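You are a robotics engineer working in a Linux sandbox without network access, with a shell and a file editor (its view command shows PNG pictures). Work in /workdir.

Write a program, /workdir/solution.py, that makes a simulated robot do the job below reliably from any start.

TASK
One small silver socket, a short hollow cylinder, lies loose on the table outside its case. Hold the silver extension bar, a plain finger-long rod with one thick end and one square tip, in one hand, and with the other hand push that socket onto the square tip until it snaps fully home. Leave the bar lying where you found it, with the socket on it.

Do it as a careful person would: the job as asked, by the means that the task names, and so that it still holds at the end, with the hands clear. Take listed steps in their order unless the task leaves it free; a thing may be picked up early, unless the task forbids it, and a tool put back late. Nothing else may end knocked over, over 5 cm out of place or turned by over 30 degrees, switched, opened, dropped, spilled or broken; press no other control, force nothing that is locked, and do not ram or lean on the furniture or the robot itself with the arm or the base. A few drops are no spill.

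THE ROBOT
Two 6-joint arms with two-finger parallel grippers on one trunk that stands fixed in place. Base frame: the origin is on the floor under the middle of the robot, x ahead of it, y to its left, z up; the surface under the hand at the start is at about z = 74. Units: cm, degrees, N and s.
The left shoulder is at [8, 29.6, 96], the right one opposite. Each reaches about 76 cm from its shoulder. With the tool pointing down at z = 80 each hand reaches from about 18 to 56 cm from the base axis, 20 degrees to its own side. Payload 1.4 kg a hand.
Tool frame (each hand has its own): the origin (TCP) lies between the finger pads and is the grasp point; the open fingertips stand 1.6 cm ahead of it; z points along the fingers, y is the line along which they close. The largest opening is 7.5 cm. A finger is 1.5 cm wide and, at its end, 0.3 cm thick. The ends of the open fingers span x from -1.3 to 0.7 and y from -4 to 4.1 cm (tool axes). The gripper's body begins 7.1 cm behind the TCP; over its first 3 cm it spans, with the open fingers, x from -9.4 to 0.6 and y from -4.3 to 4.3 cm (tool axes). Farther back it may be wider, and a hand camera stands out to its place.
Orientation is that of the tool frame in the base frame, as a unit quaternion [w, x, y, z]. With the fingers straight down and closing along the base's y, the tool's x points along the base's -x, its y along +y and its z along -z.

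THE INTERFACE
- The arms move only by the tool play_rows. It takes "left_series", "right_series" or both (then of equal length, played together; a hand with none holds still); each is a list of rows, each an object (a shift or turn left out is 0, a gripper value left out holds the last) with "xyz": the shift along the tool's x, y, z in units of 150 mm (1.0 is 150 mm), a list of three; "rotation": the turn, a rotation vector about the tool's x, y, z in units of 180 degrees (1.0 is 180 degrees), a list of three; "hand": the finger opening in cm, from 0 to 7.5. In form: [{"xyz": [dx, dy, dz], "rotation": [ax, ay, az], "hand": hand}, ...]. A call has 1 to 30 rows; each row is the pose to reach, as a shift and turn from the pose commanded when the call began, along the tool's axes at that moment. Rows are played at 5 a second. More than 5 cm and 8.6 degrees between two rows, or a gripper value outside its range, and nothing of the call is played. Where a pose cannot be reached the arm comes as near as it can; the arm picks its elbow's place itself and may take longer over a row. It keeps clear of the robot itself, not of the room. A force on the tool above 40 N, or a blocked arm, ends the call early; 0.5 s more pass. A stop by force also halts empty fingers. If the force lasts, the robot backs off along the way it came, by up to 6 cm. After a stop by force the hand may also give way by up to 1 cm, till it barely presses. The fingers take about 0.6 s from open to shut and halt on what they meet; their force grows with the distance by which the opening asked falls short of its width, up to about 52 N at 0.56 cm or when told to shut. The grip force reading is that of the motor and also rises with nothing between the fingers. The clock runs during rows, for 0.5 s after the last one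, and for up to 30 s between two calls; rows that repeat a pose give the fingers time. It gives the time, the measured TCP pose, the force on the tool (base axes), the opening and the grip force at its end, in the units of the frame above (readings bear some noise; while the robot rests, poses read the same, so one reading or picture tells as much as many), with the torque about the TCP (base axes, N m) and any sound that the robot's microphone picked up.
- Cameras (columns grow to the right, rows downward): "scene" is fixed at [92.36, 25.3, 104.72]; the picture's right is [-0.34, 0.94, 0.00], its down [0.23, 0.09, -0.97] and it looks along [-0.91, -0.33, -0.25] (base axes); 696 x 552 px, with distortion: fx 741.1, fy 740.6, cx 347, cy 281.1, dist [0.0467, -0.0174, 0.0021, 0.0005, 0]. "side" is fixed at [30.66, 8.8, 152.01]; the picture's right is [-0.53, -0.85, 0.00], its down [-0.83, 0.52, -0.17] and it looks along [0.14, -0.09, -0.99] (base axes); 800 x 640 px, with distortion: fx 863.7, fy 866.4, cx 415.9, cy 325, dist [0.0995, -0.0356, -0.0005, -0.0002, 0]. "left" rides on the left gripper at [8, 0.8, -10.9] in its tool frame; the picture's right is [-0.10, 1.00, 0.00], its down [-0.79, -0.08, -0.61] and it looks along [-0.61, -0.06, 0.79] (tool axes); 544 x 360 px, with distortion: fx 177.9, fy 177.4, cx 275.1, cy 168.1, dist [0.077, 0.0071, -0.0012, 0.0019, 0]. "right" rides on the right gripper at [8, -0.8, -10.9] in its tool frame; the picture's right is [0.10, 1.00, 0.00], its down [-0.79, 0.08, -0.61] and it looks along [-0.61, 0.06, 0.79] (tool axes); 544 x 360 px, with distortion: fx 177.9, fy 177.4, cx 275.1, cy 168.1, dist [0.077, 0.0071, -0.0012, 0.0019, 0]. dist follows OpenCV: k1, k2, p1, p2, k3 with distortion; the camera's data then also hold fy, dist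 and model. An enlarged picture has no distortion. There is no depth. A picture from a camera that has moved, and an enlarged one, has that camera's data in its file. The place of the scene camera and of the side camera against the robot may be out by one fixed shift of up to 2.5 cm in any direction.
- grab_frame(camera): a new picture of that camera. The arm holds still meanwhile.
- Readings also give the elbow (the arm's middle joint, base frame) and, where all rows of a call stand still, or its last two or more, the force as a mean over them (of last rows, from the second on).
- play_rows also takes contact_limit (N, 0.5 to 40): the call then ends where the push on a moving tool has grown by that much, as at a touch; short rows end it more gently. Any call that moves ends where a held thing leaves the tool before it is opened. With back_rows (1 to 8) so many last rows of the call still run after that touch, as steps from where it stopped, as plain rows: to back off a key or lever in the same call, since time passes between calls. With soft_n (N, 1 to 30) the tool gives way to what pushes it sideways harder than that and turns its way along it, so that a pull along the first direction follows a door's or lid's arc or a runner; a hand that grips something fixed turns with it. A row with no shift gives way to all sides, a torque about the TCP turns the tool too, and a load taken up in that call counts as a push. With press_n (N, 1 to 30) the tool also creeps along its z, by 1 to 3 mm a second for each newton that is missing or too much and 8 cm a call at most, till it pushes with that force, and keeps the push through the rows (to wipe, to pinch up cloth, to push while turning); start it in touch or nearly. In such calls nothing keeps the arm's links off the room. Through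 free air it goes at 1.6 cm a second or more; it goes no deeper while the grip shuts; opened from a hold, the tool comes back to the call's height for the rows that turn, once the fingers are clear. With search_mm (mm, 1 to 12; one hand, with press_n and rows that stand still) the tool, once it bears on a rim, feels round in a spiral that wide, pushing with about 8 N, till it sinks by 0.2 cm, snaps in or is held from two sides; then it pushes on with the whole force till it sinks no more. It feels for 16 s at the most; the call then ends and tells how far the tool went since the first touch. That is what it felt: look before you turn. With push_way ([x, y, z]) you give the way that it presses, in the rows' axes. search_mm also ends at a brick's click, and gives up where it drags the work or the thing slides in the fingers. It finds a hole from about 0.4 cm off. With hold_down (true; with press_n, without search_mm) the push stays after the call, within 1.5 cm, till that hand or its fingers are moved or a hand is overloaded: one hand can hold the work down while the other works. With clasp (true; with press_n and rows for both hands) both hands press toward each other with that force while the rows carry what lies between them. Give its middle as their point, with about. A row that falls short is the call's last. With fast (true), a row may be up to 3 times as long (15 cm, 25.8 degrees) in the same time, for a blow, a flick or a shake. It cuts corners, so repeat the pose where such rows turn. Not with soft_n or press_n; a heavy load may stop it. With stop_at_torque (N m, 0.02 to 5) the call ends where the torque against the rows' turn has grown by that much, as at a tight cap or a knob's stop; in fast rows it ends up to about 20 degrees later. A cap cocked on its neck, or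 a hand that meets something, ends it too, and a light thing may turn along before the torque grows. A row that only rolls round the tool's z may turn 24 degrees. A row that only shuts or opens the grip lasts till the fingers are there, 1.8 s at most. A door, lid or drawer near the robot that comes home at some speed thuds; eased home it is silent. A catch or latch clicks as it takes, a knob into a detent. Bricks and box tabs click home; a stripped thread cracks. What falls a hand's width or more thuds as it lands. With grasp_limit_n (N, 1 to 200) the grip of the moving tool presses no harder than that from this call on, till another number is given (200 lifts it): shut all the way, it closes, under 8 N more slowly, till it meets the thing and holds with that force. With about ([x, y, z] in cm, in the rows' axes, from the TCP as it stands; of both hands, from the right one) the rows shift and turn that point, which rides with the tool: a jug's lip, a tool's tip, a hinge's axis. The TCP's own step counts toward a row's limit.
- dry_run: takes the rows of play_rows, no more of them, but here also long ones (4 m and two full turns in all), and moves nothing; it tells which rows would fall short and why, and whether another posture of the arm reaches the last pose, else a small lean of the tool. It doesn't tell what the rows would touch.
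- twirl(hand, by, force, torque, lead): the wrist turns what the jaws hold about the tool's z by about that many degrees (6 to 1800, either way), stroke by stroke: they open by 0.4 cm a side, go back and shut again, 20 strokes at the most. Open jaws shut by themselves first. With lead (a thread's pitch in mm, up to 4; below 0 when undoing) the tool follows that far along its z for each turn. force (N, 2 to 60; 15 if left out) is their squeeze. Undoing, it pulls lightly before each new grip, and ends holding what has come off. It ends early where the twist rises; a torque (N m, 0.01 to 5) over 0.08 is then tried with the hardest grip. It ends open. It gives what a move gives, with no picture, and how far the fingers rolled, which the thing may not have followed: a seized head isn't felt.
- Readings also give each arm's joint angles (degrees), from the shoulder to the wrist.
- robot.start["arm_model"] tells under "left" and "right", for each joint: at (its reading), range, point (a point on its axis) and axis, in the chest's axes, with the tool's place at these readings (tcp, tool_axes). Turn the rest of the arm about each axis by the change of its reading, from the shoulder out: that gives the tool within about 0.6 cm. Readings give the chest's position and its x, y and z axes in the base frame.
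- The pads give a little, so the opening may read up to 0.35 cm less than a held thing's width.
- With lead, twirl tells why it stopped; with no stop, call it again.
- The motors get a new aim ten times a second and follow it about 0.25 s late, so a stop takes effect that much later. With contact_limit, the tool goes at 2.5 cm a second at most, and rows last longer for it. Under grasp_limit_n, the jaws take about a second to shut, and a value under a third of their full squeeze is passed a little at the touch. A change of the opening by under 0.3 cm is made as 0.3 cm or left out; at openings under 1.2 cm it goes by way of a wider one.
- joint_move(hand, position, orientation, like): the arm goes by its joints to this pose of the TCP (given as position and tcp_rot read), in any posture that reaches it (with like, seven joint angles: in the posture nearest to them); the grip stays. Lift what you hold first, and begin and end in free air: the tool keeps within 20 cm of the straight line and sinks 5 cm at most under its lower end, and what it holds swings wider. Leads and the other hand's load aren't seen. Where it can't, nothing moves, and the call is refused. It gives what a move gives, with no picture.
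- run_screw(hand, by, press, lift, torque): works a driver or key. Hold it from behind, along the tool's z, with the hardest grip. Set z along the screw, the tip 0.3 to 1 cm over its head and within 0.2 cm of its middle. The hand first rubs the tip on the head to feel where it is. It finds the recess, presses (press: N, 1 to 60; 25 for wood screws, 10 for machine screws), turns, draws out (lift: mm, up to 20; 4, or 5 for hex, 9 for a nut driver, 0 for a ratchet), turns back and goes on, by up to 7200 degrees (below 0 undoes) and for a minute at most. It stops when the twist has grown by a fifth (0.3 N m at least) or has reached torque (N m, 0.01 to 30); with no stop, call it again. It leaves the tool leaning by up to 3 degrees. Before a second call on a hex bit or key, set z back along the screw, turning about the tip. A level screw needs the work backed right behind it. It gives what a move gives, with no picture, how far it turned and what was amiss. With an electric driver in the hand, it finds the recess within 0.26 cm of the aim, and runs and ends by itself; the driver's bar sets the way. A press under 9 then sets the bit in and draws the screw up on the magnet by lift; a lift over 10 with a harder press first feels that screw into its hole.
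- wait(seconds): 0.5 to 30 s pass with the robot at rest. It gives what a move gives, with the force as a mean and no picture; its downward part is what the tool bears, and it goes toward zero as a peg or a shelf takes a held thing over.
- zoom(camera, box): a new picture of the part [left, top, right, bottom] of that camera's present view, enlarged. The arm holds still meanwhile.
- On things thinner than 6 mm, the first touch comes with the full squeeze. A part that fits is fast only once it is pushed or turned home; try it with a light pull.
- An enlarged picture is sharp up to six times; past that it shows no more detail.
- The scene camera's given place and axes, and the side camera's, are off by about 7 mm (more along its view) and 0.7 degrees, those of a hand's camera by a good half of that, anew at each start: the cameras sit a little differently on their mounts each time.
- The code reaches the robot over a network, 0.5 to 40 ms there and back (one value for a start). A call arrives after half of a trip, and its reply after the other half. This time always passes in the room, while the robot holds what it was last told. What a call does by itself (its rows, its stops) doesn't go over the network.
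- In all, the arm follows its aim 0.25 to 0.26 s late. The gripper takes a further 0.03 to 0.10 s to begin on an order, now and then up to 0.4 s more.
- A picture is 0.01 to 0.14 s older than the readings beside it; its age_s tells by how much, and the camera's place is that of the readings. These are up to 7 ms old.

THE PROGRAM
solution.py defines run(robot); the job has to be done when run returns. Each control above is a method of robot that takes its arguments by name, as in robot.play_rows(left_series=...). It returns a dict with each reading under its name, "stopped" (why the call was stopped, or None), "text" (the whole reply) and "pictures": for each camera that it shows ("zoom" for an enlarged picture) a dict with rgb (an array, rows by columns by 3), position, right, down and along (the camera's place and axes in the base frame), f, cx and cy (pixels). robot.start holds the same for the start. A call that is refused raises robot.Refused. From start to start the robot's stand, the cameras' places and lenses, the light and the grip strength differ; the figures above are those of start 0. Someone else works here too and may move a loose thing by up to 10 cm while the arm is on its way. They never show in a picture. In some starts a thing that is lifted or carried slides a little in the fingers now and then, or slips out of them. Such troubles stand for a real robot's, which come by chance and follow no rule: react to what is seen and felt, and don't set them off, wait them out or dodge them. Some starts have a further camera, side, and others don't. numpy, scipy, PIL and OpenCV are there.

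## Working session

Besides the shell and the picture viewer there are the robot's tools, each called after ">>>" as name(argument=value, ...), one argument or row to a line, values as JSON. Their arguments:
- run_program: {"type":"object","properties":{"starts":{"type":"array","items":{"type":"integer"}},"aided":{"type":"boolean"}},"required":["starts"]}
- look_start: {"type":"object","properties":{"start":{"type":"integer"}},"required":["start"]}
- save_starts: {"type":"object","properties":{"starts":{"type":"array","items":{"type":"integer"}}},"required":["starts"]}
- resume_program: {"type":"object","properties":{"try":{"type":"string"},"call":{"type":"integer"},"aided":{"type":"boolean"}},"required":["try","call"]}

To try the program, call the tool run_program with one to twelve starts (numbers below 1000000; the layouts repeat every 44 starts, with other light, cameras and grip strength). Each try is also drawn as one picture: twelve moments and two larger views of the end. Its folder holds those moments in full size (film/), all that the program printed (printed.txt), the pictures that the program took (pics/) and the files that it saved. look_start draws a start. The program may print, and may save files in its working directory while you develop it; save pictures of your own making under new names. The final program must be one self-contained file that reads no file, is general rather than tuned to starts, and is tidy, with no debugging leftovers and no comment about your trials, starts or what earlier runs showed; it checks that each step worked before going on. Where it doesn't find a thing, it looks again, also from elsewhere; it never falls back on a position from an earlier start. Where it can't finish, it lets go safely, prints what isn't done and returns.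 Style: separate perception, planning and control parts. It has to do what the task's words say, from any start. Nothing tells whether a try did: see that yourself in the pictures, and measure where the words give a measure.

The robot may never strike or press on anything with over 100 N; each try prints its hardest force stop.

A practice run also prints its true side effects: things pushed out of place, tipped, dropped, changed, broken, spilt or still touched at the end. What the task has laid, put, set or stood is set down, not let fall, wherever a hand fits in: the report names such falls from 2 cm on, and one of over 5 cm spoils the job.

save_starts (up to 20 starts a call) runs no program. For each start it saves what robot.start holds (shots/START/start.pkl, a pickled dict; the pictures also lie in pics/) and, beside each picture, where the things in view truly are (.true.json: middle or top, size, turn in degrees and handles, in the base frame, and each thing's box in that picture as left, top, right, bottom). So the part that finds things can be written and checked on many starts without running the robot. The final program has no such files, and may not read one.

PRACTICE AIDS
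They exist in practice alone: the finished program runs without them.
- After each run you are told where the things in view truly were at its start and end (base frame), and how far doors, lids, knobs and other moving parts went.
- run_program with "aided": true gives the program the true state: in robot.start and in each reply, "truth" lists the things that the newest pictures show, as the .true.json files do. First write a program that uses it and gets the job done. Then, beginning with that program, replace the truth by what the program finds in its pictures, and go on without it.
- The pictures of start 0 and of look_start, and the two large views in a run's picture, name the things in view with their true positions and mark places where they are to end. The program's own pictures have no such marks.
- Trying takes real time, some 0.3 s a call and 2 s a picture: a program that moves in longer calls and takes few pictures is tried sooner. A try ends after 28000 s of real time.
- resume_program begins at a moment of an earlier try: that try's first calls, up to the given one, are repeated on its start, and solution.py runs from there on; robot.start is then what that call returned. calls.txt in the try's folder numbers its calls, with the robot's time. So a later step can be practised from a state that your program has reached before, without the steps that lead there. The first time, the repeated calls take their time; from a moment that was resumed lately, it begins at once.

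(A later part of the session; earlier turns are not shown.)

>>> run_program(
  starts=[44,45,6,8,36,38,42,41],
  aided=true,
)

```text
start 44: the program ran to its end; ended at 1137 s after 848 calls; force stops 0; side effects: extension bar was pushed out of place; picture: runs/044_start44/film.png
truly, at the start (base frame, cm): extension bar middle [48.0, 1.2, 74.7], turned 0.0 degrees; 10 mm socket middle [44.7, -5.0, 74.8], turned -90.0 degrees; multimeter dial middle [58.6, 31.0, 77.9], turned to -60.0 degrees (shut -60.0, open 60.0); multimeter middle [60.0, 31.0, 75.7], turned -90.0 degrees; 2.1 mm hex key middle [54.8, -19.6, 74.4], turned -170.0 degrees; 3 mm hex key middle [56.7, -15.9, 75.7], turned -74.0 degrees; 2.5 mm hex key middle [56.7, -16.5, 75.7], turned -74.0 degrees; 2.2 mm hex key middle [56.6, -17.0, 75.7], turned -74.0 degrees; 2 mm hex key middle [56.7, -17.2, 75.7], turned -74.0 degrees; 1.5 mm hex key middle [56.8, -17.6, 75.7], turned -74.0 degrees; 1.3 mm hex key middle [56.8, -17.9, 75.7], turned -74.0 degrees; hex key holder middle [58.0, -15.3, 74.9], turned -74.0 degrees; 4 mm hex key middle [55.8, -19.0, 74.2], turned 8.0 degrees; 6 mm hex key middle [57.8, -15.0, 75.2], turned -74.0 degrees; 5 mm hex key middle [57.8, -15.9, 75.2], turned -74.0 degrees; 4.5 mm hex key middle [57.7, -16.6, 75.2], turned -74.0 degrees
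truly, at the end (base frame, cm): extension bar middle [43.5, 8.4, 74.8], turned -178.0 degrees; wall switch toggle middle [47.3, -36.4, 75.6], turned to -26.0 degrees (shut -26.0, open 26.0); 10 mm socket middle [43.3, 12.3, 74.8], turned -179.0 degrees; wall switch middle [48.7, -37.1, 75.6], turned -98.0 degrees; red test probe middle [49.1, -38.8, 77.3], turned 155.0 degrees; red test lead middle [52.0, -38.7, 76.5]; black test lead middle [51.4, -38.3, 74.7]; 2.1 mm hex key middle [54.8, -19.6, 74.4], turned -170.0 degrees; spare lead with a bare end middle [55.6, -36.9, 76.7]; multimeter dial middle [58.6, 31.0, 77.9], turned to -60.0 degrees (shut -60.0, open 60.0); 4 mm hex key middle [55.8, -19.0, 74.2], turned 8.0 degrees; 1.3 mm hex key middle [56.8, -17.9, 75.7], turned -74.0 degrees; 1.5 mm hex key middle [56.8, -17.6, 75.7], turned -74.0 degrees; 2 mm hex key middle [56.7, -17.2, 75.7], turned -74.0 degrees; 2.2 mm hex key middle [56.6, -17.0, 75.7], turned -74.0 degrees; 2.5 mm hex key middle [56.7, -16.5, 75.7], turned -74.0 degrees
truly, parts that move: multimeter dial turns from -60 (shut) to 60 (open) degrees: -60 at the start, -60 to -60 on the way, -60 at the end; wall switch toggle turns from -26 (shut) to 26 (open) degrees: -26 at the start, -26 to -26 on the way, -26 at the end
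fault ('bar', (44, 8), 90)
The socket is on the bar, and the bar lies where it was found.

start 45: the program ran to its end; ended at 4055 s after 3269 calls; force stops 0; side effects: extension bar was pushed out of place; picture: runs/044_start45/film.png
truly, at the start (base frame, cm): extension bar middle [53.0, 6.3, 74.7], turned 0.0 degrees; 10 mm socket middle [49.7, 0.0, 74.8], turned -90.0 degrees; 2.1 mm hex key middle [59.8, -14.6, 74.4], turned -170.0 degrees; wall switch toggle middle [52.3, -31.4, 75.6], turned to -26.0 degrees (shut -26.0, open 26.0); 2.2 mm hex key middle [61.7, -11.9, 75.7], turned -74.0 degrees; 2 mm hex key middle [61.7, -12.2, 75.7], turned -74.0 degrees; 1.5 mm hex key middle [61.8, -12.6, 75.7], turned -74.0 degrees; 1.3 mm hex key middle [61.8, -12.9, 75.7], turned -74.0 degrees; 2.5 mm hex key middle [61.7, -11.5, 75.7], turned -74.0 degrees; 3 mm hex key middle [61.7, -10.9, 75.7], turned -74.0 degrees; 4 mm hex key middle [60.8, -14.0, 74.2], turned 8.0 degrees; wall switch middle [53.7, -32.1, 75.6], turned -98.0 degrees; hex key holder middle [63.0, -10.3, 74.9], turned -74.0 degrees; red test probe middle [54.1, -33.7, 77.3], turned 155.0 degrees; 3.5 mm hex key middle [62.8, -12.8, 75.2], turned -74.0 degrees; 4.5 mm hex key middle [62.7, -11.6, 75.2], turned -74.0 degrees
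truly, at the end (base frame, cm): extension bar middle [46.4, 12.2, 74.8], turned -102.0 degrees; 10 mm socket middle [42.6, 13.1, 74.8], turned 166.0 degrees; wall switch toggle middle [52.3, -31.4, 75.6], turned to -26.0 degrees (shut -26.0, open 26.0); red test probe middle [54.1, -33.7, 77.3], turned 155.0 degrees; wall switch middle [53.7, -32.1, 75.6], turned -98.0 degrees; red test lead middle [57.0, -33.6, 76.5]; black test lead middle [56.4, -33.3, 74.7]; red lead plug middle [55.6, -37.2, 74.4], turned 146.0 degrees; spare lead with a bare end middle [60.6, -31.9, 76.7]; 2.1 mm hex key middle [59.8, -14.6, 74.4], turned -170.0 degrees; black lead plug middle [62.0, -31.1, 74.4], turned 80.0 degrees; multimeter dial middle [63.6, 36.0, 77.9], turned to -60.0 degrees (shut -60.0, open 60.0); 4 mm hex key middle [60.8, -14.0, 74.2], turned 8.0 degrees; black test probe middle [64.6, -30.2, 74.7], turned 71.0 degrees; 1.3 mm hex key middle [61.8, -12.9, 75.7], turned -74.0 degrees; 1.5 mm hex key middle [61.8, -12.6, 75.7], turned -74.0 degrees
truly, parts that move: wall switch toggle turns from -26 (shut) to 26 (open) degrees: -26 at the start, -26 to -26 on the way, -26 at the end; multimeter dial turns from -60 (shut) to 60 (open) degrees: -60 at the start, -60 to -60 on the way, -60 at the end; socket case lid turns from 0 (shut) to 165 (open) degrees: -0 at the start, -0 to -0 on the way, -0 at the end
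fault ('bar', (46, 12), 170)
Setback: the bar was not found within reach
Setback: the bar was not found within reach
Setback: the bar was not found within reach
Setback: the bar was not found within reach
Setback: the bar was not found within reach
Setback: the bar was not found within reach
The socket is on the bar, and the bar lies where it was found.

start 6: the program ran to its end; ended at 443 s after 300 calls; force stops 0; side effects: none; picture: runs/044_start6/film.png
truly, at the start (base frame, cm): extension bar middle [53.0, -3.8, 74.7], turned 0.0 degrees; 10 mm socket middle [49.7, -10.0, 74.8], turned -90.0 degrees; multimeter dial middle [63.6, 26.0, 77.9], turned to -60.0 degrees (shut -60.0, open 60.0); 2.1 mm hex key middle [59.8, -24.6, 74.4], turned -170.0 degrees; 3 mm hex key middle [61.7, -20.9, 75.7], turned -74.0 degrees; 2.5 mm hex key middle [61.7, -21.5, 75.7], turned -74.0 degrees; 2.2 mm hex key middle [61.6, -22.0, 75.7], turned -74.0 degrees; 2 mm hex key middle [61.7, -22.2, 75.7], turned -74.0 degrees; 1.5 mm hex key middle [61.8, -22.6, 75.7], turned -74.0 degrees; 1.3 mm hex key middle [61.8, -22.9, 75.7], turned -74.0 degrees; multimeter middle [65.0, 26.0, 75.7], turned -90.0 degrees; 4 mm hex key middle [60.8, -24.0, 74.2], turned 8.0 degrees; hex key holder middle [63.0, -20.3, 74.9], turned -74.0 degrees; 4.5 mm hex key middle [62.7, -21.6, 75.2], turned -74.0 degrees; 6 mm hex key middle [62.8, -20.0, 75.2], turned -74.0 degrees; 5 mm hex key middle [62.8, -20.9, 75.2], turned -74.0 degrees
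truly, at the end (base frame, cm): extension bar middle [58.8, -4.7, 74.8], turned 1.0 degrees; wall switch middle [53.7, -42.1, 75.6], turned -98.0 degrees; 2.1 mm hex key middle [59.8, -24.6, 74.4], turned -170.0 degrees; red test probe middle [54.1, -43.8, 77.3], turned 155.0 degrees; 4 mm hex key middle [60.8, -24.0, 74.2], turned 8.0 degrees; 1.3 mm hex key middle [61.8, -22.9, 75.7], turned -74.0 degrees; 2 mm hex key middle [61.7, -22.2, 75.7], turned -74.0 degrees; 1.5 mm hex key middle [61.8, -22.6, 75.7], turned -74.0 degrees; 2.2 mm hex key middle [61.6, -22.0, 75.7], turned -74.0 degrees; multimeter dial middle [63.6, 26.0, 77.9], turned to -60.0 degrees (shut -60.0, open 60.0); 2.5 mm hex key middle [61.7, -21.5, 75.7], turned -74.0 degrees; red test lead middle [57.0, -43.7, 76.5]; 3 mm hex key middle [61.7, -20.9, 75.7], turned -74.0 degrees; black test lead middle [56.4, -43.3, 74.7]; hex key holder middle [63.0, -20.3, 74.9], turned -74.0 degrees; 3.5 mm hex key middle [62.8, -22.8, 75.2], turned -74.0 degrees
truly, parts that move: multimeter dial turns from -60 (shut) to 60 (open) degrees: -60 at the start, -60 to -60 on the way, -60 at the end; wall switch toggle turns from -26 (shut) to 26 (open) degrees: -26 at the start, -26 to -26 on the way, -26 at the end; socket case lid turns from 0 (shut) to 165 (open) degrees: -0 at the start, -0 to -0 on the way, -0 at the end
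fault ('bar', (58, -5), -90)
The socket is on the bar, and the bar lies where it was found.

start 8: the program ran to its end; ended at 391 s after 281 calls; force stops 0; side effects: none; picture: runs/044_start8/film.png
truly, at the start (base frame, cm): extension bar middle [48.0, 1.2, 74.7], turned 0.0 degrees; 10 mm socket middle [44.7, -5.0, 74.8], turned -90.0 degrees; 2.1 mm hex key middle [54.8, -19.6, 74.4], turned -170.0 degrees; 3 mm hex key middle [56.7, -15.9, 75.7], turned -74.0 degrees; 2.5 mm hex key middle [56.7, -16.5, 75.7], turned -74.0 degrees; 2.2 mm hex key middle [56.6, -17.0, 75.7], turned -74.0 degrees; 2 mm hex key middle [56.7, -17.2, 75.7], turned -74.0 degrees; 1.5 mm hex key middle [56.8, -17.6, 75.7], turned -74.0 degrees; 1.3 mm hex key middle [56.8, -17.9, 75.7], turned -74.0 degrees; hex key holder middle [58.0, -15.3, 74.9], turned -74.0 degrees; 4 mm hex key middle [55.8, -19.0, 74.2], turned 8.0 degrees; 6 mm hex key middle [57.8, -15.0, 75.2], turned -74.0 degrees; 5 mm hex key middle [57.8, -15.9, 75.2], turned -74.0 degrees; 4.5 mm hex key middle [57.7, -16.6, 75.2], turned -74.0 degrees; 3.5 mm hex key middle [57.8, -17.8, 75.2], turned -74.0 degrees; wall switch middle [48.7, -37.1, 75.6], turned -98.0 degrees
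truly, at the end (base frame, cm): extension bar middle [48.3, 1.1, 74.8], turned -1.0 degrees; wall switch toggle middle [47.3, -36.4, 75.6], turned to -26.0 degrees (shut -26.0, open 26.0); wall switch middle [48.7, -37.1, 75.6], turned -98.0 degrees; red test probe middle [49.1, -38.8, 77.3], turned 155.0 degrees; red test lead middle [52.0, -38.7, 76.5]; black test lead middle [51.4, -38.3, 74.7]; 2.1 mm hex key middle [54.8, -19.6, 74.4], turned -170.0 degrees; spare lead with a bare end middle [55.6, -36.9, 76.7]; 4 mm hex key middle [55.8, -19.0, 74.2], turned 8.0 degrees; red lead plug middle [50.6, -42.2, 74.4], turned 146.0 degrees; multimeter dial middle [58.6, 31.0, 77.9], turned to -60.0 degrees (shut -60.0, open 60.0); 1.3 mm hex key middle [56.8, -17.9, 75.7], turned -74.0 degrees; 1.5 mm hex key middle [56.8, -17.6, 75.7], turned -74.0 degrees; 2 mm hex key middle [56.7, -17.2, 75.7], turned -74.0 degrees; 2.2 mm hex key middle [56.6, -17.0, 75.7], turned -74.0 degrees; 2.5 mm hex key middle [56.7, -16.5, 75.7], turned -74.0 degrees
truly, parts that move: multimeter dial turns from -60 (shut) to 60 (open) degrees: -60 at the start, -60 to -60 on the way, -60 at the end; socket case lid turns from 0 (shut) to 165 (open) degrees: -0 at the start, -0 to -0 on the way, -0 at the end; wall switch toggle turns from -26 (shut) to 26 (open) degrees: -26 at the start, -26 to -26 on the way, -26 at the end
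fault ('socket', (54, -3), 180)
The socket is on the bar, and the bar lies where it was found.

start 36: the program ran to its end; ended at 536 s after 382 calls; force stops 0; side effects: none; picture: runs/044_start36/film.png
truly, at the start (base frame, cm): extension bar middle [48.0, 1.2, 74.7], turned 0.0 degrees; 10 mm socket middle [44.7, -5.0, 74.8], turned -90.0 degrees; 2.1 mm hex key middle [54.8, -19.6, 74.4], turned -170.0 degrees; 3 mm hex key middle [56.7, -15.9, 75.7], turned -74.0 degrees; 2.5 mm hex key middle [56.7, -16.5, 75.7], turned -74.0 degrees; 2.2 mm hex key middle [56.6, -17.0, 75.7], turned -74.0 degrees; 2 mm hex key middle [56.7, -17.2, 75.7], turned -74.0 degrees; 1.5 mm hex key middle [56.8, -17.6, 75.7], turned -74.0 degrees; 1.3 mm hex key middle [56.8, -17.9, 75.7], turned -74.0 degrees; 4 mm hex key middle [55.8, -19.0, 74.2], turned 8.0 degrees; hex key holder middle [58.0, -15.3, 74.9], turned -74.0 degrees; 4.5 mm hex key middle [57.7, -16.6, 75.2], turned -74.0 degrees; 5 mm hex key middle [57.8, -15.9, 75.2], turned -74.0 degrees; 6 mm hex key middle [57.8, -15.0, 75.2], turned -74.0 degrees; 3.5 mm hex key middle [57.8, -17.8, 75.2], turned -74.0 degrees; wall switch toggle middle [47.3, -36.4, 75.6], turned to -26.0 degrees (shut -26.0, open 26.0)
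truly, at the end (base frame, cm): extension bar middle [48.5, 1.0, 74.9], turned -1.0 degrees; wall switch toggle middle [47.3, -36.4, 75.6], turned to -26.0 degrees (shut -26.0, open 26.0); wall switch middle [48.7, -37.1, 75.6], turned -98.0 degrees; red test probe middle [49.1, -38.8, 77.3], turned 155.0 degrees; red test lead middle [52.0, -38.7, 76.5]; black test lead middle [51.4, -38.3, 74.7]; 2.1 mm hex key middle [54.8, -19.6, 74.4], turned -170.0 degrees; spare lead with a bare end middle [55.6, -36.9, 76.7]; multimeter dial middle [58.6, 31.0, 77.9], turned to -60.0 degrees (shut -60.0, open 60.0); 4 mm hex key middle [55.8, -19.0, 74.2], turned 8.0 degrees; 1.3 mm hex key middle [56.8, -17.9, 75.7], turned -74.0 degrees; 1.5 mm hex key middle [56.8, -17.6, 75.7], turned -74.0 degrees; 2 mm hex key middle [56.7, -17.2, 75.7], turned -74.0 degrees; 2.2 mm hex key middle [56.6, -17.0, 75.7], turned -74.0 degrees; 2.5 mm hex key middle [56.7, -16.5, 75.7], turned -74.0 degrees; 3 mm hex key middle [56.7, -15.9, 75.7], turned -74.0 degrees
truly, parts that move: wall switch toggle turns from -26 (shut) to 26 (open) degrees: -26 at the start, -26 to -26 on the way, -26 at the end; multimeter dial turns from -60 (shut) to 60 (open) degrees: -60 at the start, -60 to -60 on the way, -60 at the end; socket case lid turns from 0 (shut) to 165 (open) degrees: -0 at the start, -0 to -0 on the way, -0 at the end
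fault bar at engage
Setback: injected drop
Setback: the tip did not find the hole
Setback: the tip did not find the hole
Setback: stopped in row 5 (left hand): the held thing left the tool
The socket is on the bar, and the bar lies where it was found.

start 38: the program ran to its end; ended at 353 s after 236 calls; force stops 0; side effects: none; picture: runs/044_start38/film.png
truly, at the start (base frame, cm): extension bar middle [53.0, -3.8, 74.7], turned 0.0 degrees; 10 mm socket middle [49.7, -10.0, 74.8], turned -90.0 degrees; 3 mm hex key middle [61.7, -20.9, 75.7], turned -74.0 degrees; 4 mm hex key middle [60.8, -24.0, 74.2], turned 8.0 degrees; wall switch middle [53.7, -42.1, 75.6], turned -98.0 degrees; hex key holder middle [63.0, -20.3, 74.9], turned -74.0 degrees; red test probe middle [54.1, -43.8, 77.3], turned 155.0 degrees; 5 mm hex key middle [62.8, -20.9, 75.2], turned -74.0 degrees; 6 mm hex key middle [62.8, -20.0, 75.2], turned -74.0 degrees; red test lead middle [57.0, -43.7, 76.5]; black test lead middle [56.4, -43.3, 74.7]; spare lead with a bare end middle [60.6, -41.9, 76.7]; multimeter dial middle [63.6, 26.0, 77.9], turned to -60.0 degrees (shut -60.0, open 60.0); red lead plug middle [55.6, -47.2, 74.4], turned 146.0 degrees; black lead plug middle [61.9, -41.1, 74.4], turned 80.0 degrees; black test probe middle [64.6, -40.2, 74.7], turned 71.0 degrees
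truly, at the end (base frame, cm): extension bar middle [53.4, -4.0, 74.8], turned -2.0 degrees; wall switch toggle middle [52.3, -41.4, 75.6], turned to -26.0 degrees (shut -26.0, open 26.0); wall switch middle [53.7, -42.1, 75.6], turned -98.0 degrees; 2.1 mm hex key middle [59.8, -24.6, 74.4], turned -170.0 degrees; red test probe middle [54.1, -43.8, 77.3], turned 155.0 degrees; 10 mm socket middle [53.5, -7.9, 74.8], turned -179.0 degrees; 4 mm hex key middle [60.8, -24.0, 74.2], turned 8.0 degrees; red test lead middle [57.0, -43.7, 76.5]; 2.2 mm hex key middle [61.6, -22.0, 75.7], turned -74.0 degrees; multimeter dial middle [63.6, 26.0, 77.9], turned to -60.0 degrees (shut -60.0, open 60.0); black test lead middle [56.4, -43.3, 74.7]; 2.5 mm hex key middle [61.7, -21.5, 75.7], turned -74.0 degrees; 3 mm hex key middle [61.7, -20.9, 75.7], turned -74.0 degrees; hex key holder middle [63.0, -20.3, 74.9], turned -74.0 degrees; 3.5 mm hex key middle [62.8, -22.8, 75.2], turned -74.0 degrees; 4.5 mm hex key middle [62.7, -21.6, 75.2], turned -74.0 degrees
truly, parts that move: multimeter dial turns from -60 (shut) to 60 (open) degrees: -60 at the start, -60 to -60 on the way, -60 at the end; socket case lid turns from 0 (shut) to 165 (open) degrees: -0 at the start, -0 to -0 on the way, -0 at the end; wall switch toggle turns from -26 (shut) to 26 (open) degrees: -26 at the start, -26 to -26 on the way, -26 at the end
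fault bar on way home
Setback: injected drop
Setback: stopped in row 3 (left hand): the held thing left the tool
The socket is on the bar, and the bar lies where it was found.

start 42: the program ran to its end; ended at 207 s after 135 calls; force stops 0; side effects: none; picture: runs/044_start42/film.png
truly, at the start (base frame, cm): extension bar middle [53.0, -3.8, 74.7], turned 0.0 degrees; 10 mm socket middle [49.7, -10.0, 74.8], turned -90.0 degrees; 2.1 mm hex key middle [59.8, -24.6, 74.4], turned -170.0 degrees; 3 mm hex key middle [61.7, -20.9, 75.7], turned -74.0 degrees; 2.5 mm hex key middle [61.7, -21.5, 75.7], turned -74.0 degrees; 2.2 mm hex key middle [61.6, -22.0, 75.7], turned -74.0 degrees; 2 mm hex key middle [61.7, -22.2, 75.7], turned -74.0 degrees; 1.5 mm hex key middle [61.8, -22.6, 75.7], turned -74.0 degrees; 1.3 mm hex key middle [61.8, -22.9, 75.7], turned -74.0 degrees; hex key holder middle [63.0, -20.3, 74.9], turned -74.0 degrees; 4 mm hex key middle [60.8, -24.0, 74.2], turned 8.0 degrees; 6 mm hex key middle [62.8, -20.0, 75.2], turned -74.0 degrees; 5 mm hex key middle [62.8, -20.9, 75.2], turned -74.0 degrees; 4.5 mm hex key middle [62.7, -21.6, 75.2], turned -74.0 degrees; wall switch middle [53.7, -42.1, 75.6], turned -98.0 degrees; red test probe middle [54.1, -43.8, 77.3], turned 155.0 degrees
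truly, at the end (base frame, cm): extension bar middle [53.4, -4.1, 74.8], turned 1.0 degrees; wall switch toggle middle [52.3, -41.4, 75.6], turned to -26.0 degrees (shut -26.0, open 26.0); wall switch middle [53.7, -42.1, 75.6], turned -98.0 degrees; 2.1 mm hex key middle [59.8, -24.6, 74.4], turned -170.0 degrees; red test probe middle [54.1, -43.8, 77.3], turned 155.0 degrees; 10 mm socket middle [53.4, -8.0, 74.8], turned 3.0 degrees; 4 mm hex key middle [60.8, -24.0, 74.2], turned 8.0 degrees; multimeter dial middle [63.6, 26.0, 77.9], turned to -60.0 degrees (shut -60.0, open 60.0); 1.3 mm hex key middle [61.8, -22.9, 75.7], turned -74.0 degrees; 2 mm hex key middle [61.7, -22.2, 75.7], turned -74.0 degrees; 1.5 mm hex key middle [61.8, -22.6, 75.7], turned -74.0 degrees; 2.2 mm hex key middle [61.6, -22.0, 75.7], turned -74.0 degrees; red test lead middle [57.0, -43.7, 76.5]; 2.5 mm hex key middle [61.7, -21.5, 75.7], turned -74.0 degrees; black test lead middle [56.4, -43.3, 74.7]; 3 mm hex key middle [61.7, -20.9, 75.7], turned -74.0 degrees
truly, parts that move: multimeter dial turns from -60 (shut) to 60 (open) degrees: -60 at the start, -60 to -60 on the way, -60 at the end; wall switch toggle turns from -26 (shut) to 26 (open) degrees: -26 at the start, -26 to -26 on the way, -26 at the end; socket case lid turns from 0 (shut) to 165 (open) degrees: -0 at the start, -0 to -0 on the way, -0 at the end
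fault bar after snap
Setback: injected drop
The socket is on the bar, and the bar lies where it was found.

start 41: the program ran to its end; ended at 302 s after 219 calls; force stops 0; side effects: none; picture: runs/044_start41/film.png
truly, at the start (base frame, cm): extension bar middle [53.0, 1.2, 74.7], turned 0.0 degrees; 10 mm socket middle [49.7, -5.0, 74.8], turned -90.0 degrees; multimeter dial middle [63.6, 31.0, 77.9], turned to -60.0 degrees (shut -60.0, open 60.0); multimeter middle [65.0, 31.0, 75.7], turned -90.0 degrees; wall switch toggle middle [52.3, -36.4, 75.6], turned to -26.0 degrees (shut -26.0, open 26.0); 2.2 mm hex key middle [61.6, -17.0, 75.7], turned -74.0 degrees; 3 mm hex key middle [61.7, -15.9, 75.7], turned -74.0 degrees; 2.5 mm hex key middle [61.7, -16.5, 75.7], turned -74.0 degrees; 2 mm hex key middle [61.7, -17.2, 75.7], turned -74.0 degrees; 1.5 mm hex key middle [61.8, -17.6, 75.7], turned -74.0 degrees; 1.3 mm hex key middle [61.8, -17.9, 75.7], turned -74.0 degrees; 4 mm hex key middle [60.8, -19.0, 74.2], turned 8.0 degrees; hex key holder middle [63.0, -15.3, 74.9], turned -74.0 degrees; wall switch middle [53.7, -37.1, 75.6], turned -98.0 degrees; 4.5 mm hex key middle [62.7, -16.6, 75.2], turned -74.0 degrees; 5 mm hex key middle [62.8, -15.9, 75.2], turned -74.0 degrees
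truly, at the end (base frame, cm): extension bar middle [53.6, 1.3, 74.9], turned 0.0 degrees; wall switch toggle middle [52.3, -36.4, 75.6], turned to -26.0 degrees (shut -26.0, open 26.0); wall switch middle [53.7, -37.1, 75.6], turned -98.0 degrees; red test probe middle [54.1, -38.8, 77.3], turned 155.0 degrees; red test lead middle [57.0, -38.7, 76.5]; black test lead middle [56.4, -38.3, 74.7]; 2.1 mm hex key middle [59.8, -19.6, 74.4], turned -170.0 degrees; spare lead with a bare end middle [60.6, -36.9, 76.7]; 4 mm hex key middle [60.8, -19.0, 74.2], turned 8.0 degrees; multimeter dial middle [63.6, 31.0, 77.9], turned to -60.0 degrees (shut -60.0, open 60.0); 1.3 mm hex key middle [61.8, -17.9, 75.7], turned -74.0 degrees; 1.5 mm hex key middle [61.8, -17.6, 75.7], turned -74.0 degrees; 2 mm hex key middle [61.7, -17.2, 75.7], turned -74.0 degrees; 2.2 mm hex key middle [61.6, -17.0, 75.7], turned -74.0 degrees; 2.5 mm hex key middle [61.7, -16.5, 75.7], turned -74.0 degrees; 3 mm hex key middle [61.7, -15.9, 75.7], turned -74.0 degrees
truly, parts that move: multimeter dial turns from -60 (shut) to 60 (open) degrees: -60 at the start, -60 to -60 on the way, -60 at the end; wall switch toggle turns from -26 (shut) to 26 (open) degrees: -26 at the start, -26 to -26 on the way, -26 at the end; socket case lid turns from 0 (shut) to 165 (open) degrees: -0 at the start, -0 to -0 on the way, -0 at the end
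fault socket at engage
Setback: injected drop
The socket is on the bar, and the bar lies where it was found.
```

```bash
cd /workdir && ls && wc -l src/*.py && cat dev/build.sh && ls runs | tail -20
```

```text
dev
mont.py
pics
runs
shots
solution.py
src
src_bak042
start0
summ.py
  123 src/a_geometry.py
  131 src/b_shapes.py
  144 src/c_fit.py
   55 src/d_camera.py
   57 src/e_search.py
  162 src/f_pair.py
  245 src/g_plan.py
  119 src/h_rig.py
  352 src/i_job.py
 1388 total
#!/bin/bash
# usage: build.sh [extra dev files]  -> solution.py
cd /workdir
python3 - "$@" <<'P'
import sys,glob
parts=[open(f).read().strip('\n') for f in sorted(glob.glob('src/*.py'))]
text='\n\n\n'.join(parts)+'\n'
open('dev/full.py','w').write(text)
for f in sys.argv[1:]: text+=open('dev/'+f).read()
open('solution.py','w').write(text)
compile(text,'solution.py','exec')
P
042_start120
042_start121
042_start122
042_start123
043_start105
043_start110
043_start114
043_start122
043_start13
043_start2
043_start30
043_start38
044_start36
044_start38
044_start41
044_start42
044_start44
044_start45
044_start6
044_start8
```

```bash
cd /workdir && cat src/g_plan.py
```

```text
# ======================================================================================
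# Planning
# ======================================================================================

CARRY_HEIGHT = 4.0  # low, so that a part that slips does not fall far

# How far the hand leans back along the part, whether the mating end points at the hand's camera, and how
# far the hand cants about the part's axis.  The working hold is for the pressing; the others, best first,
# reach a part that points another way or lies far out.
Hold = namedtuple("Hold", "lean backward cant")
HOLDS = [Hold(lean * DEGREE, backward, cant * DEGREE) for cant in (0, 12, -12, 22, -22)
         for lean, backward in ((32, False), (0, False), (0, True), (16, True), (32, True))]
WORKING_HOLD = HOLDS[0]


class Arm:
    """The joints of one arm.  Angles and poses may come in batches."""

    STIFFNESS = np.array([8e3, 8e3, 8e3, 1e3, 1e3, 1e3])  # of the joints' servos, in N cm per radian
    STRAIGHTEST_ELBOW, EASY_ELBOW = 26 * DEGREE, 48 * DEGREE  # a straight arm reads its friction as a large force

    def __init__(self, start, hand):
        model = start["arm_model"][hand]
        chest = frame(nearest_rotation(start["chest axes"]), start["chest position"])
        self.used = np.flatnonzero(np.any(model["axis"], axis=1))
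        self.zero = np.radians(model["at"])[self.used]
        self.low, self.high = (np.radians(model["range"])[self.used] + [2 * DEGREE, -2 * DEGREE]).T
        self.low[2] = max(self.low[2], self.STRAIGHTEST_ELBOW)
        self.points = transform(chest, model["point"])[self.used]
        self.axes = unit(np.array(model["axis"])[self.used]) @ chest[:3, :3].T
        self.tool = chest @ frame(nearest_rotation(model["tool_axes"]), model["tcp"])

    def chain(self, angles, point=(0.0, 0.0, 0.0)):
        """The tool's pose, the Jacobian of a point of the tool, and the places of the joints."""
        link, places, axes = frame(origin=np.zeros(np.shape(angles)[:-1] + (3,))), [], []
        for pivot, axis, angle in zip(self.points, self.axes, np.moveaxis(angles - self.zero, -1, 0)):
            turn = rotation(np.multiply.outer(angle, axis))
            link = link @ frame(turn, pivot - turn @ pivot)
            places.append(link[..., :3, :3] @ pivot + link[..., :3, 3])
            axes.append(link[..., :3, :3] @ axis)
        tool, places, axes = link @ self.tool, np.stack(places, -2), np.stack(axes, -2)
        levers = (tool[..., :3, :3] @ np.asarray(point) + tool[..., :3, 3])[..., None, :] - places
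        return tool, np.swapaxes(np.concatenate([np.cross(axes, levers), axes], -1), -1, -2), places

    def pose(self, angles):
        return self.chain(angles)[0]

    def solve(self, goals, rounds=20):
        """Joint angles for tool poses, and their distance from the joints' limits (below 0: out of reach)."""
        toward = goals[..., :2, 3] - self.points[0, :2]
        angles = np.zeros(goals.shape[:-2] + (6,)) + np.radians([0, 30, 100, 20, 90, 0])
        angles[..., 0] = self.axes[0, 2] * np.arctan2(toward[..., 1], toward[..., 0])
        weights = np.array([1, 1, 1, 20, 20, 20.0])[:, None]
        for _ in range(rounds):
            tool, jacobian, _ = self.chain(angles)
            error, jacobian = steps_from(tool, 0.0, goals)[..., None] * weights, jacobian * weights
            transposed = np.swapaxes(jacobian, -1, -2)
            step = np.linalg.solve(transposed @ jacobian + np.eye(6), transposed @ error)[..., 0]
            step /= np.maximum(1.0, 2 * np.abs(step).max(-1, keepdims=True))
            angles = np.clip(angles + step, self.low, self.high)
        margin = np.minimum(angles - self.low, self.high - angles).min(-1) / DEGREE
        return angles, margin - 5 * np.linalg.norm(error, axis=(-1, -2))


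def hold_pose(part, hold=WORKING_HOLD):
    """How a part is to lie in the fingers: held by its rear end, with the fingertips just off the table."""
    axes = rotation([0.0, hold.lean - np.pi / 2, 0.0])
    overlap = part.radius - 0.12 - 0.8 * abs(hold.cant)
    over_fingertip = frame(axes, [0.55, 0.0, 1.57] - overlap * axes[:, 0])
    return over_fingertip @ (FACING @ screw(0.0, -1.55) if hold.backward else screw(0.0, -0.55))


def upright(pose):
    """The pose rolled about its own axis till its x points down."""
    return pose @ screw(np.arctan2(-pose[..., 2, 1], -pose[..., 2, 0]))


def roll_in_hand(held):
    return np.arctan2(-held[2, 1], held[2, 0])


def unrolled(held):
    return held @ screw(-roll_in_hand(held))


def grasp_pose(part, lying, hold=WORKING_HOLD, height=0.0):
    """The tool pose for a grasp, or above it.  A backward hold comes in along the fingers, to keep the part in view."""
    grasp = upright(lying) @ screw(hold.cant) @ inverse(hold_pose(part, hold))
    return grasp @ screw(0.0, -height) if hold.backward else raised(grasp, height)


def release_pose(thing, lying, cant=0.0):
    """The tool pose at which a held part lies so on the table."""
    return upright(lying) @ screw(cant) @ inverse(unrolled(thing.held))


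def serves(hold, wanted):
    """Whether a hold does for the wanted one; a little more or less cant hardly changes the grip."""
    return bool(hold) and hold[:2] == wanted[:2] and abs(hold.cant - wanted.cant) < 15 * DEGREE


def reaching_hold(arm, part, lying, wanted):
    """The best hold that the arm reaches, if any: one that serves, with the elbow well bent."""
    (angles, low), (_, high) = (arm.solve(np.array([grasp_pose(part, lying, hold, height) for hold in HOLDS]))
                                for height in (0.0, 7.0))
    costs = np.array([0.01 * rank + (not serves(hold, wanted)) for rank, hold in enumerate(HOLDS)])
    costs += np.maximum(0.0, Arm.EASY_ELBOW - angles[:, 2]) / (12 * DEGREE)
    return next((HOLDS[rank] for rank in np.argsort(costs) if low[rank] > 4.0 and high[rank] > 0.0), None)


def handy_place(arm, thing, wanted):
    """A pose on the free table near the robot, where a part can be laid and taken anew with the wanted hold."""
    places = np.array([lying_at(thing.part, [38.0, 8.0 * SIDE[thing.hand]], heading)
                       for heading in np.arange(24) * np.pi / 12])
    margins = [arm.solve(tools)[1] for tools in (release_pose(thing, places), grasp_pose(thing.part, places, wanted))]
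    return places[np.minimum(*margins).argmax()]


def waiting_pose(hand, height):
    """A tool pose to the hand's own side, clear of the other arm's work."""
    return grasp_pose(BAR, level_frame([34.0, 26.0 * SIDE[hand], TABLE_Z + 0.8 + height], -SIDE[hand] * 60 * DEGREE))


def lookouts(arm, place):
    """Tool poses from which a hand's camera sees a part's last place, then the table ahead, near, aside and far."""
    side = np.sign(arm.points[0, 1])
    views = [(36, 0, 0, 20), (28, 0, 0, 0), (28, 24 * side, 0, 0), (33, 0, 35, 20), (33, 0, -35, 20), (40, 0, 0, 25)]
    if place is not None:
        way = place[:2, 3] - arm.points[0, :2]
        lean = np.interp(np.linalg.norm(way), [22, 35, 55], [0, 18, 30])
        views.insert(0, (*(place[:2, 3] - (0.7 * lean - 5) * unit(way)), np.arctan2(way[1], way[0]) / DEGREE, lean))
    for x, y, heading, lean in views:
        yield frame(Rotation.from_euler("ZY", [heading, 180 - lean], degrees=True).as_matrix(), [x, y, TABLE_Z + 24.5])


def resampled(wanted, known, angles):
    return np.transpose([np.interp(wanted, known, joint) for joint in angles.T])


def route(arm, start, goal, pace):
    """Poses at most `pace` cm apart on a straight line, along which a level part stays level.

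    Where the arm cannot follow the line, it goes by its joints to where it can again, or stops.
    """
    level = grasp_pose(BAR, level_frame([0.0, 0.0, 0.0], 0.0))[:3, :3]
    ends = np.array([start, goal])
    line = np.linspace(*np.c_[ends[:, :3, 3], Rotation.from_matrix(ends[:, :3, :3] @ level.T).as_euler("ZYX")], 40)
    angles, margins = arm.solve(frame(Rotation.from_euler("ZYX", line[:, 3:]).as_matrix() @ level, line[:, :3]))
    reached = np.union1d(0, np.flatnonzero(margins > -0.5))
    angles = resampled(np.arange(len(line)), reached, angles[reached])
    poses = arm.pose(angles)
    shifts, turns = np.linalg.norm(steps_from(poses[:-1], 0.0, poses[1:]).reshape(-1, 2, 3), axis=2).T
    progress = np.r_[0.0, np.cumsum(np.maximum(shifts / pace, turns / (6 * DEGREE)) + 1e-6)]
    share = np.linspace(0.0, 1.0, int(1.3 * progress[-1]) + 2)[1:]
    share -= 0.3 * np.sin(2 * np.pi * share) / (2 * np.pi)
    return arm.pose(resampled(share * progress[-1], progress, angles))


class Meeting:
    """Where and how the hands bring the parts together.

    The hands are twisted against each other about the parts' axis by 45 to 90 degrees: that lines
    the squares up, keeps the grippers' bodies apart and gives the cameras two different views.
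    """

    ASIDE = 9.0  # from there each camera sees the other part in full
    BULK = np.array([[8.0, 0.0, -10.9, 1.0], [0.6, 5.0, -7.0, 1.0], [0.6, -5.0, -7.0, 1.0]]).T

    def __init__(self, arms, bar, socket):
        self.bar, self.socket, self.twist = bar, socket, self.twist_for(bar, socket)
        mean = np.array([36.0, 0.0, 0.0, 0.0])
        deviation = np.array([3.0, 8.0, 20 * DEGREE, 12 * DEGREE])
        for _ in range(4):
            choices = mean + deviation * RANDOM.normal(size=(150, 4))
            self.axis = self.axes_for(choices)
            best = choices[np.argsort(-self.comfort(arms) + 0.7 * np.abs(choices[:, 1]))[:15]]
            mean, deviation = best.mean(0), 1.2 * best.std(0)
        self.axis = self.axes_for(best[0])

    @staticmethod
    def twist_for(bar, socket):
        twist = (roll_in_hand(bar.held) + roll_in_hand(socket.held)) % (np.pi / 2)
        return twist if twist > np.pi / 4 else twist - np.pi / 2

    def axes_for(self, choices):
        x, y, heading, roll = np.moveaxis(choices, -1, 0)
        origin = np.stack([x, y, np.full_like(x, TABLE_Z + 0.8 + CARRY_HEIGHT)], -1)
        return level_frame(origin, heading - SIDE[self.bar.hand] * np.pi / 2) @ screw(roll)

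    def comfort(self, arms):
        """The least distance from a joint limit, less a penalty for coming near the table."""
        worst = np.inf
        for gap, aside in ((5.0, self.ASIDE), (SEATED_GAP, 0.0)):
            for hand, tools in self.tools(gap, aside).items():
                angles, margin = arms[hand].solve(tools, 12)
                wrist = arms[hand].chain(angles)[2][:, 3:, 2].min(1)
                lowest = np.minimum(wrist - 4.0, (tools @ self.BULK)[:, 2].min(1) - 2.0)
                worst = np.minimum(worst, margin - 5 * np.maximum(0.0, TABLE_Z + 3.0 - lowest))
        return worst

    def tools(self, gap, aside=0.0):
        """Both tool poses for a gap; the socket's hand may stand aside, toward the side that it leans to."""
        beside = shifted(self.axis, -np.sign(self.twist) * aside * self.axis[..., :3, 1])
        bar = self.axis @ screw(-self.twist / 2, -BAR.length - gap / 2)
        socket = beside @ screw(self.twist / 2, SOCKET.length + gap / 2) @ FACING
        return {self.bar.hand: bar @ inverse(unrolled(self.bar.held)),
                self.socket.hand: socket @ inverse(unrolled(self.socket.held))}


def touch(rows, push=0.0, side=(0.0, 0.0), gap=0.0, offset=0.0, turn=(0.0, 0.0, 0.0)):
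    """A leg of Pressing: its rows, then the tip's force on the socket and the misfit to aim for at its end."""
    return rows, np.r_[side, push, offset, offset, gap, np.radians(turn)]


def rocking(push, angle):
    """Legs that rock the parts against each other under a load, since a slight kink would jam them."""
    ways = np.array([(1, 0, 0.7), (0, 1, -0.7), (-1, 0, 0.7), (0, -1, -0.7), (1, 0, 0), (0, 0, 0)])
    return [touch(2, push, turn=angle * way) for way in ways]


class Pressing:
    """Rows that make the soft arms press the parts together.

    A joint's torque grows with the angle by which it trails its command, so each joint is
    commanded ahead by just the angle that gives the wanted force at the contact.
    """

    def __init__(self, rig, pair):
        bar, socket = pair.things
        axes = (rig.tool(bar.hand) @ bar.held)[:3, :3]
        self.arms, self.rest, self.gains = rig.arms, {}, {}
        self.last, self.trim = np.zeros(9), np.r_[0.0, 0.0, 0.0, -pair.misfit()]
        for thing, sign in ((bar, 1.0), (socket, -1.0)):
            self.rest[thing.hand] = rig.angles(thing.hand)
            jacobian = rig.arms[thing.hand].chain(self.rest[thing.hand], on_axis(thing.held, thing.part.length))[1]
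            self.gains[thing.hand] = sign * np.vstack([axes.T @ jacobian[:3] / Arm.STIFFNESS,
                                                       -np.linalg.solve(jacobian, block_diag(axes, axes)).T / 2])

    def paths(self, *legs):
        states = [self.last]
        for rows, end in legs:
            states += list(np.linspace(states[-1], end + self.trim, rows + 1)[1:])
        self.last = states[-1]
        return {hand: self.arms[hand].pose(rest + np.array(states[1:]) @ self.gains[hand])
                for hand, rest in self.rest.items()}
```

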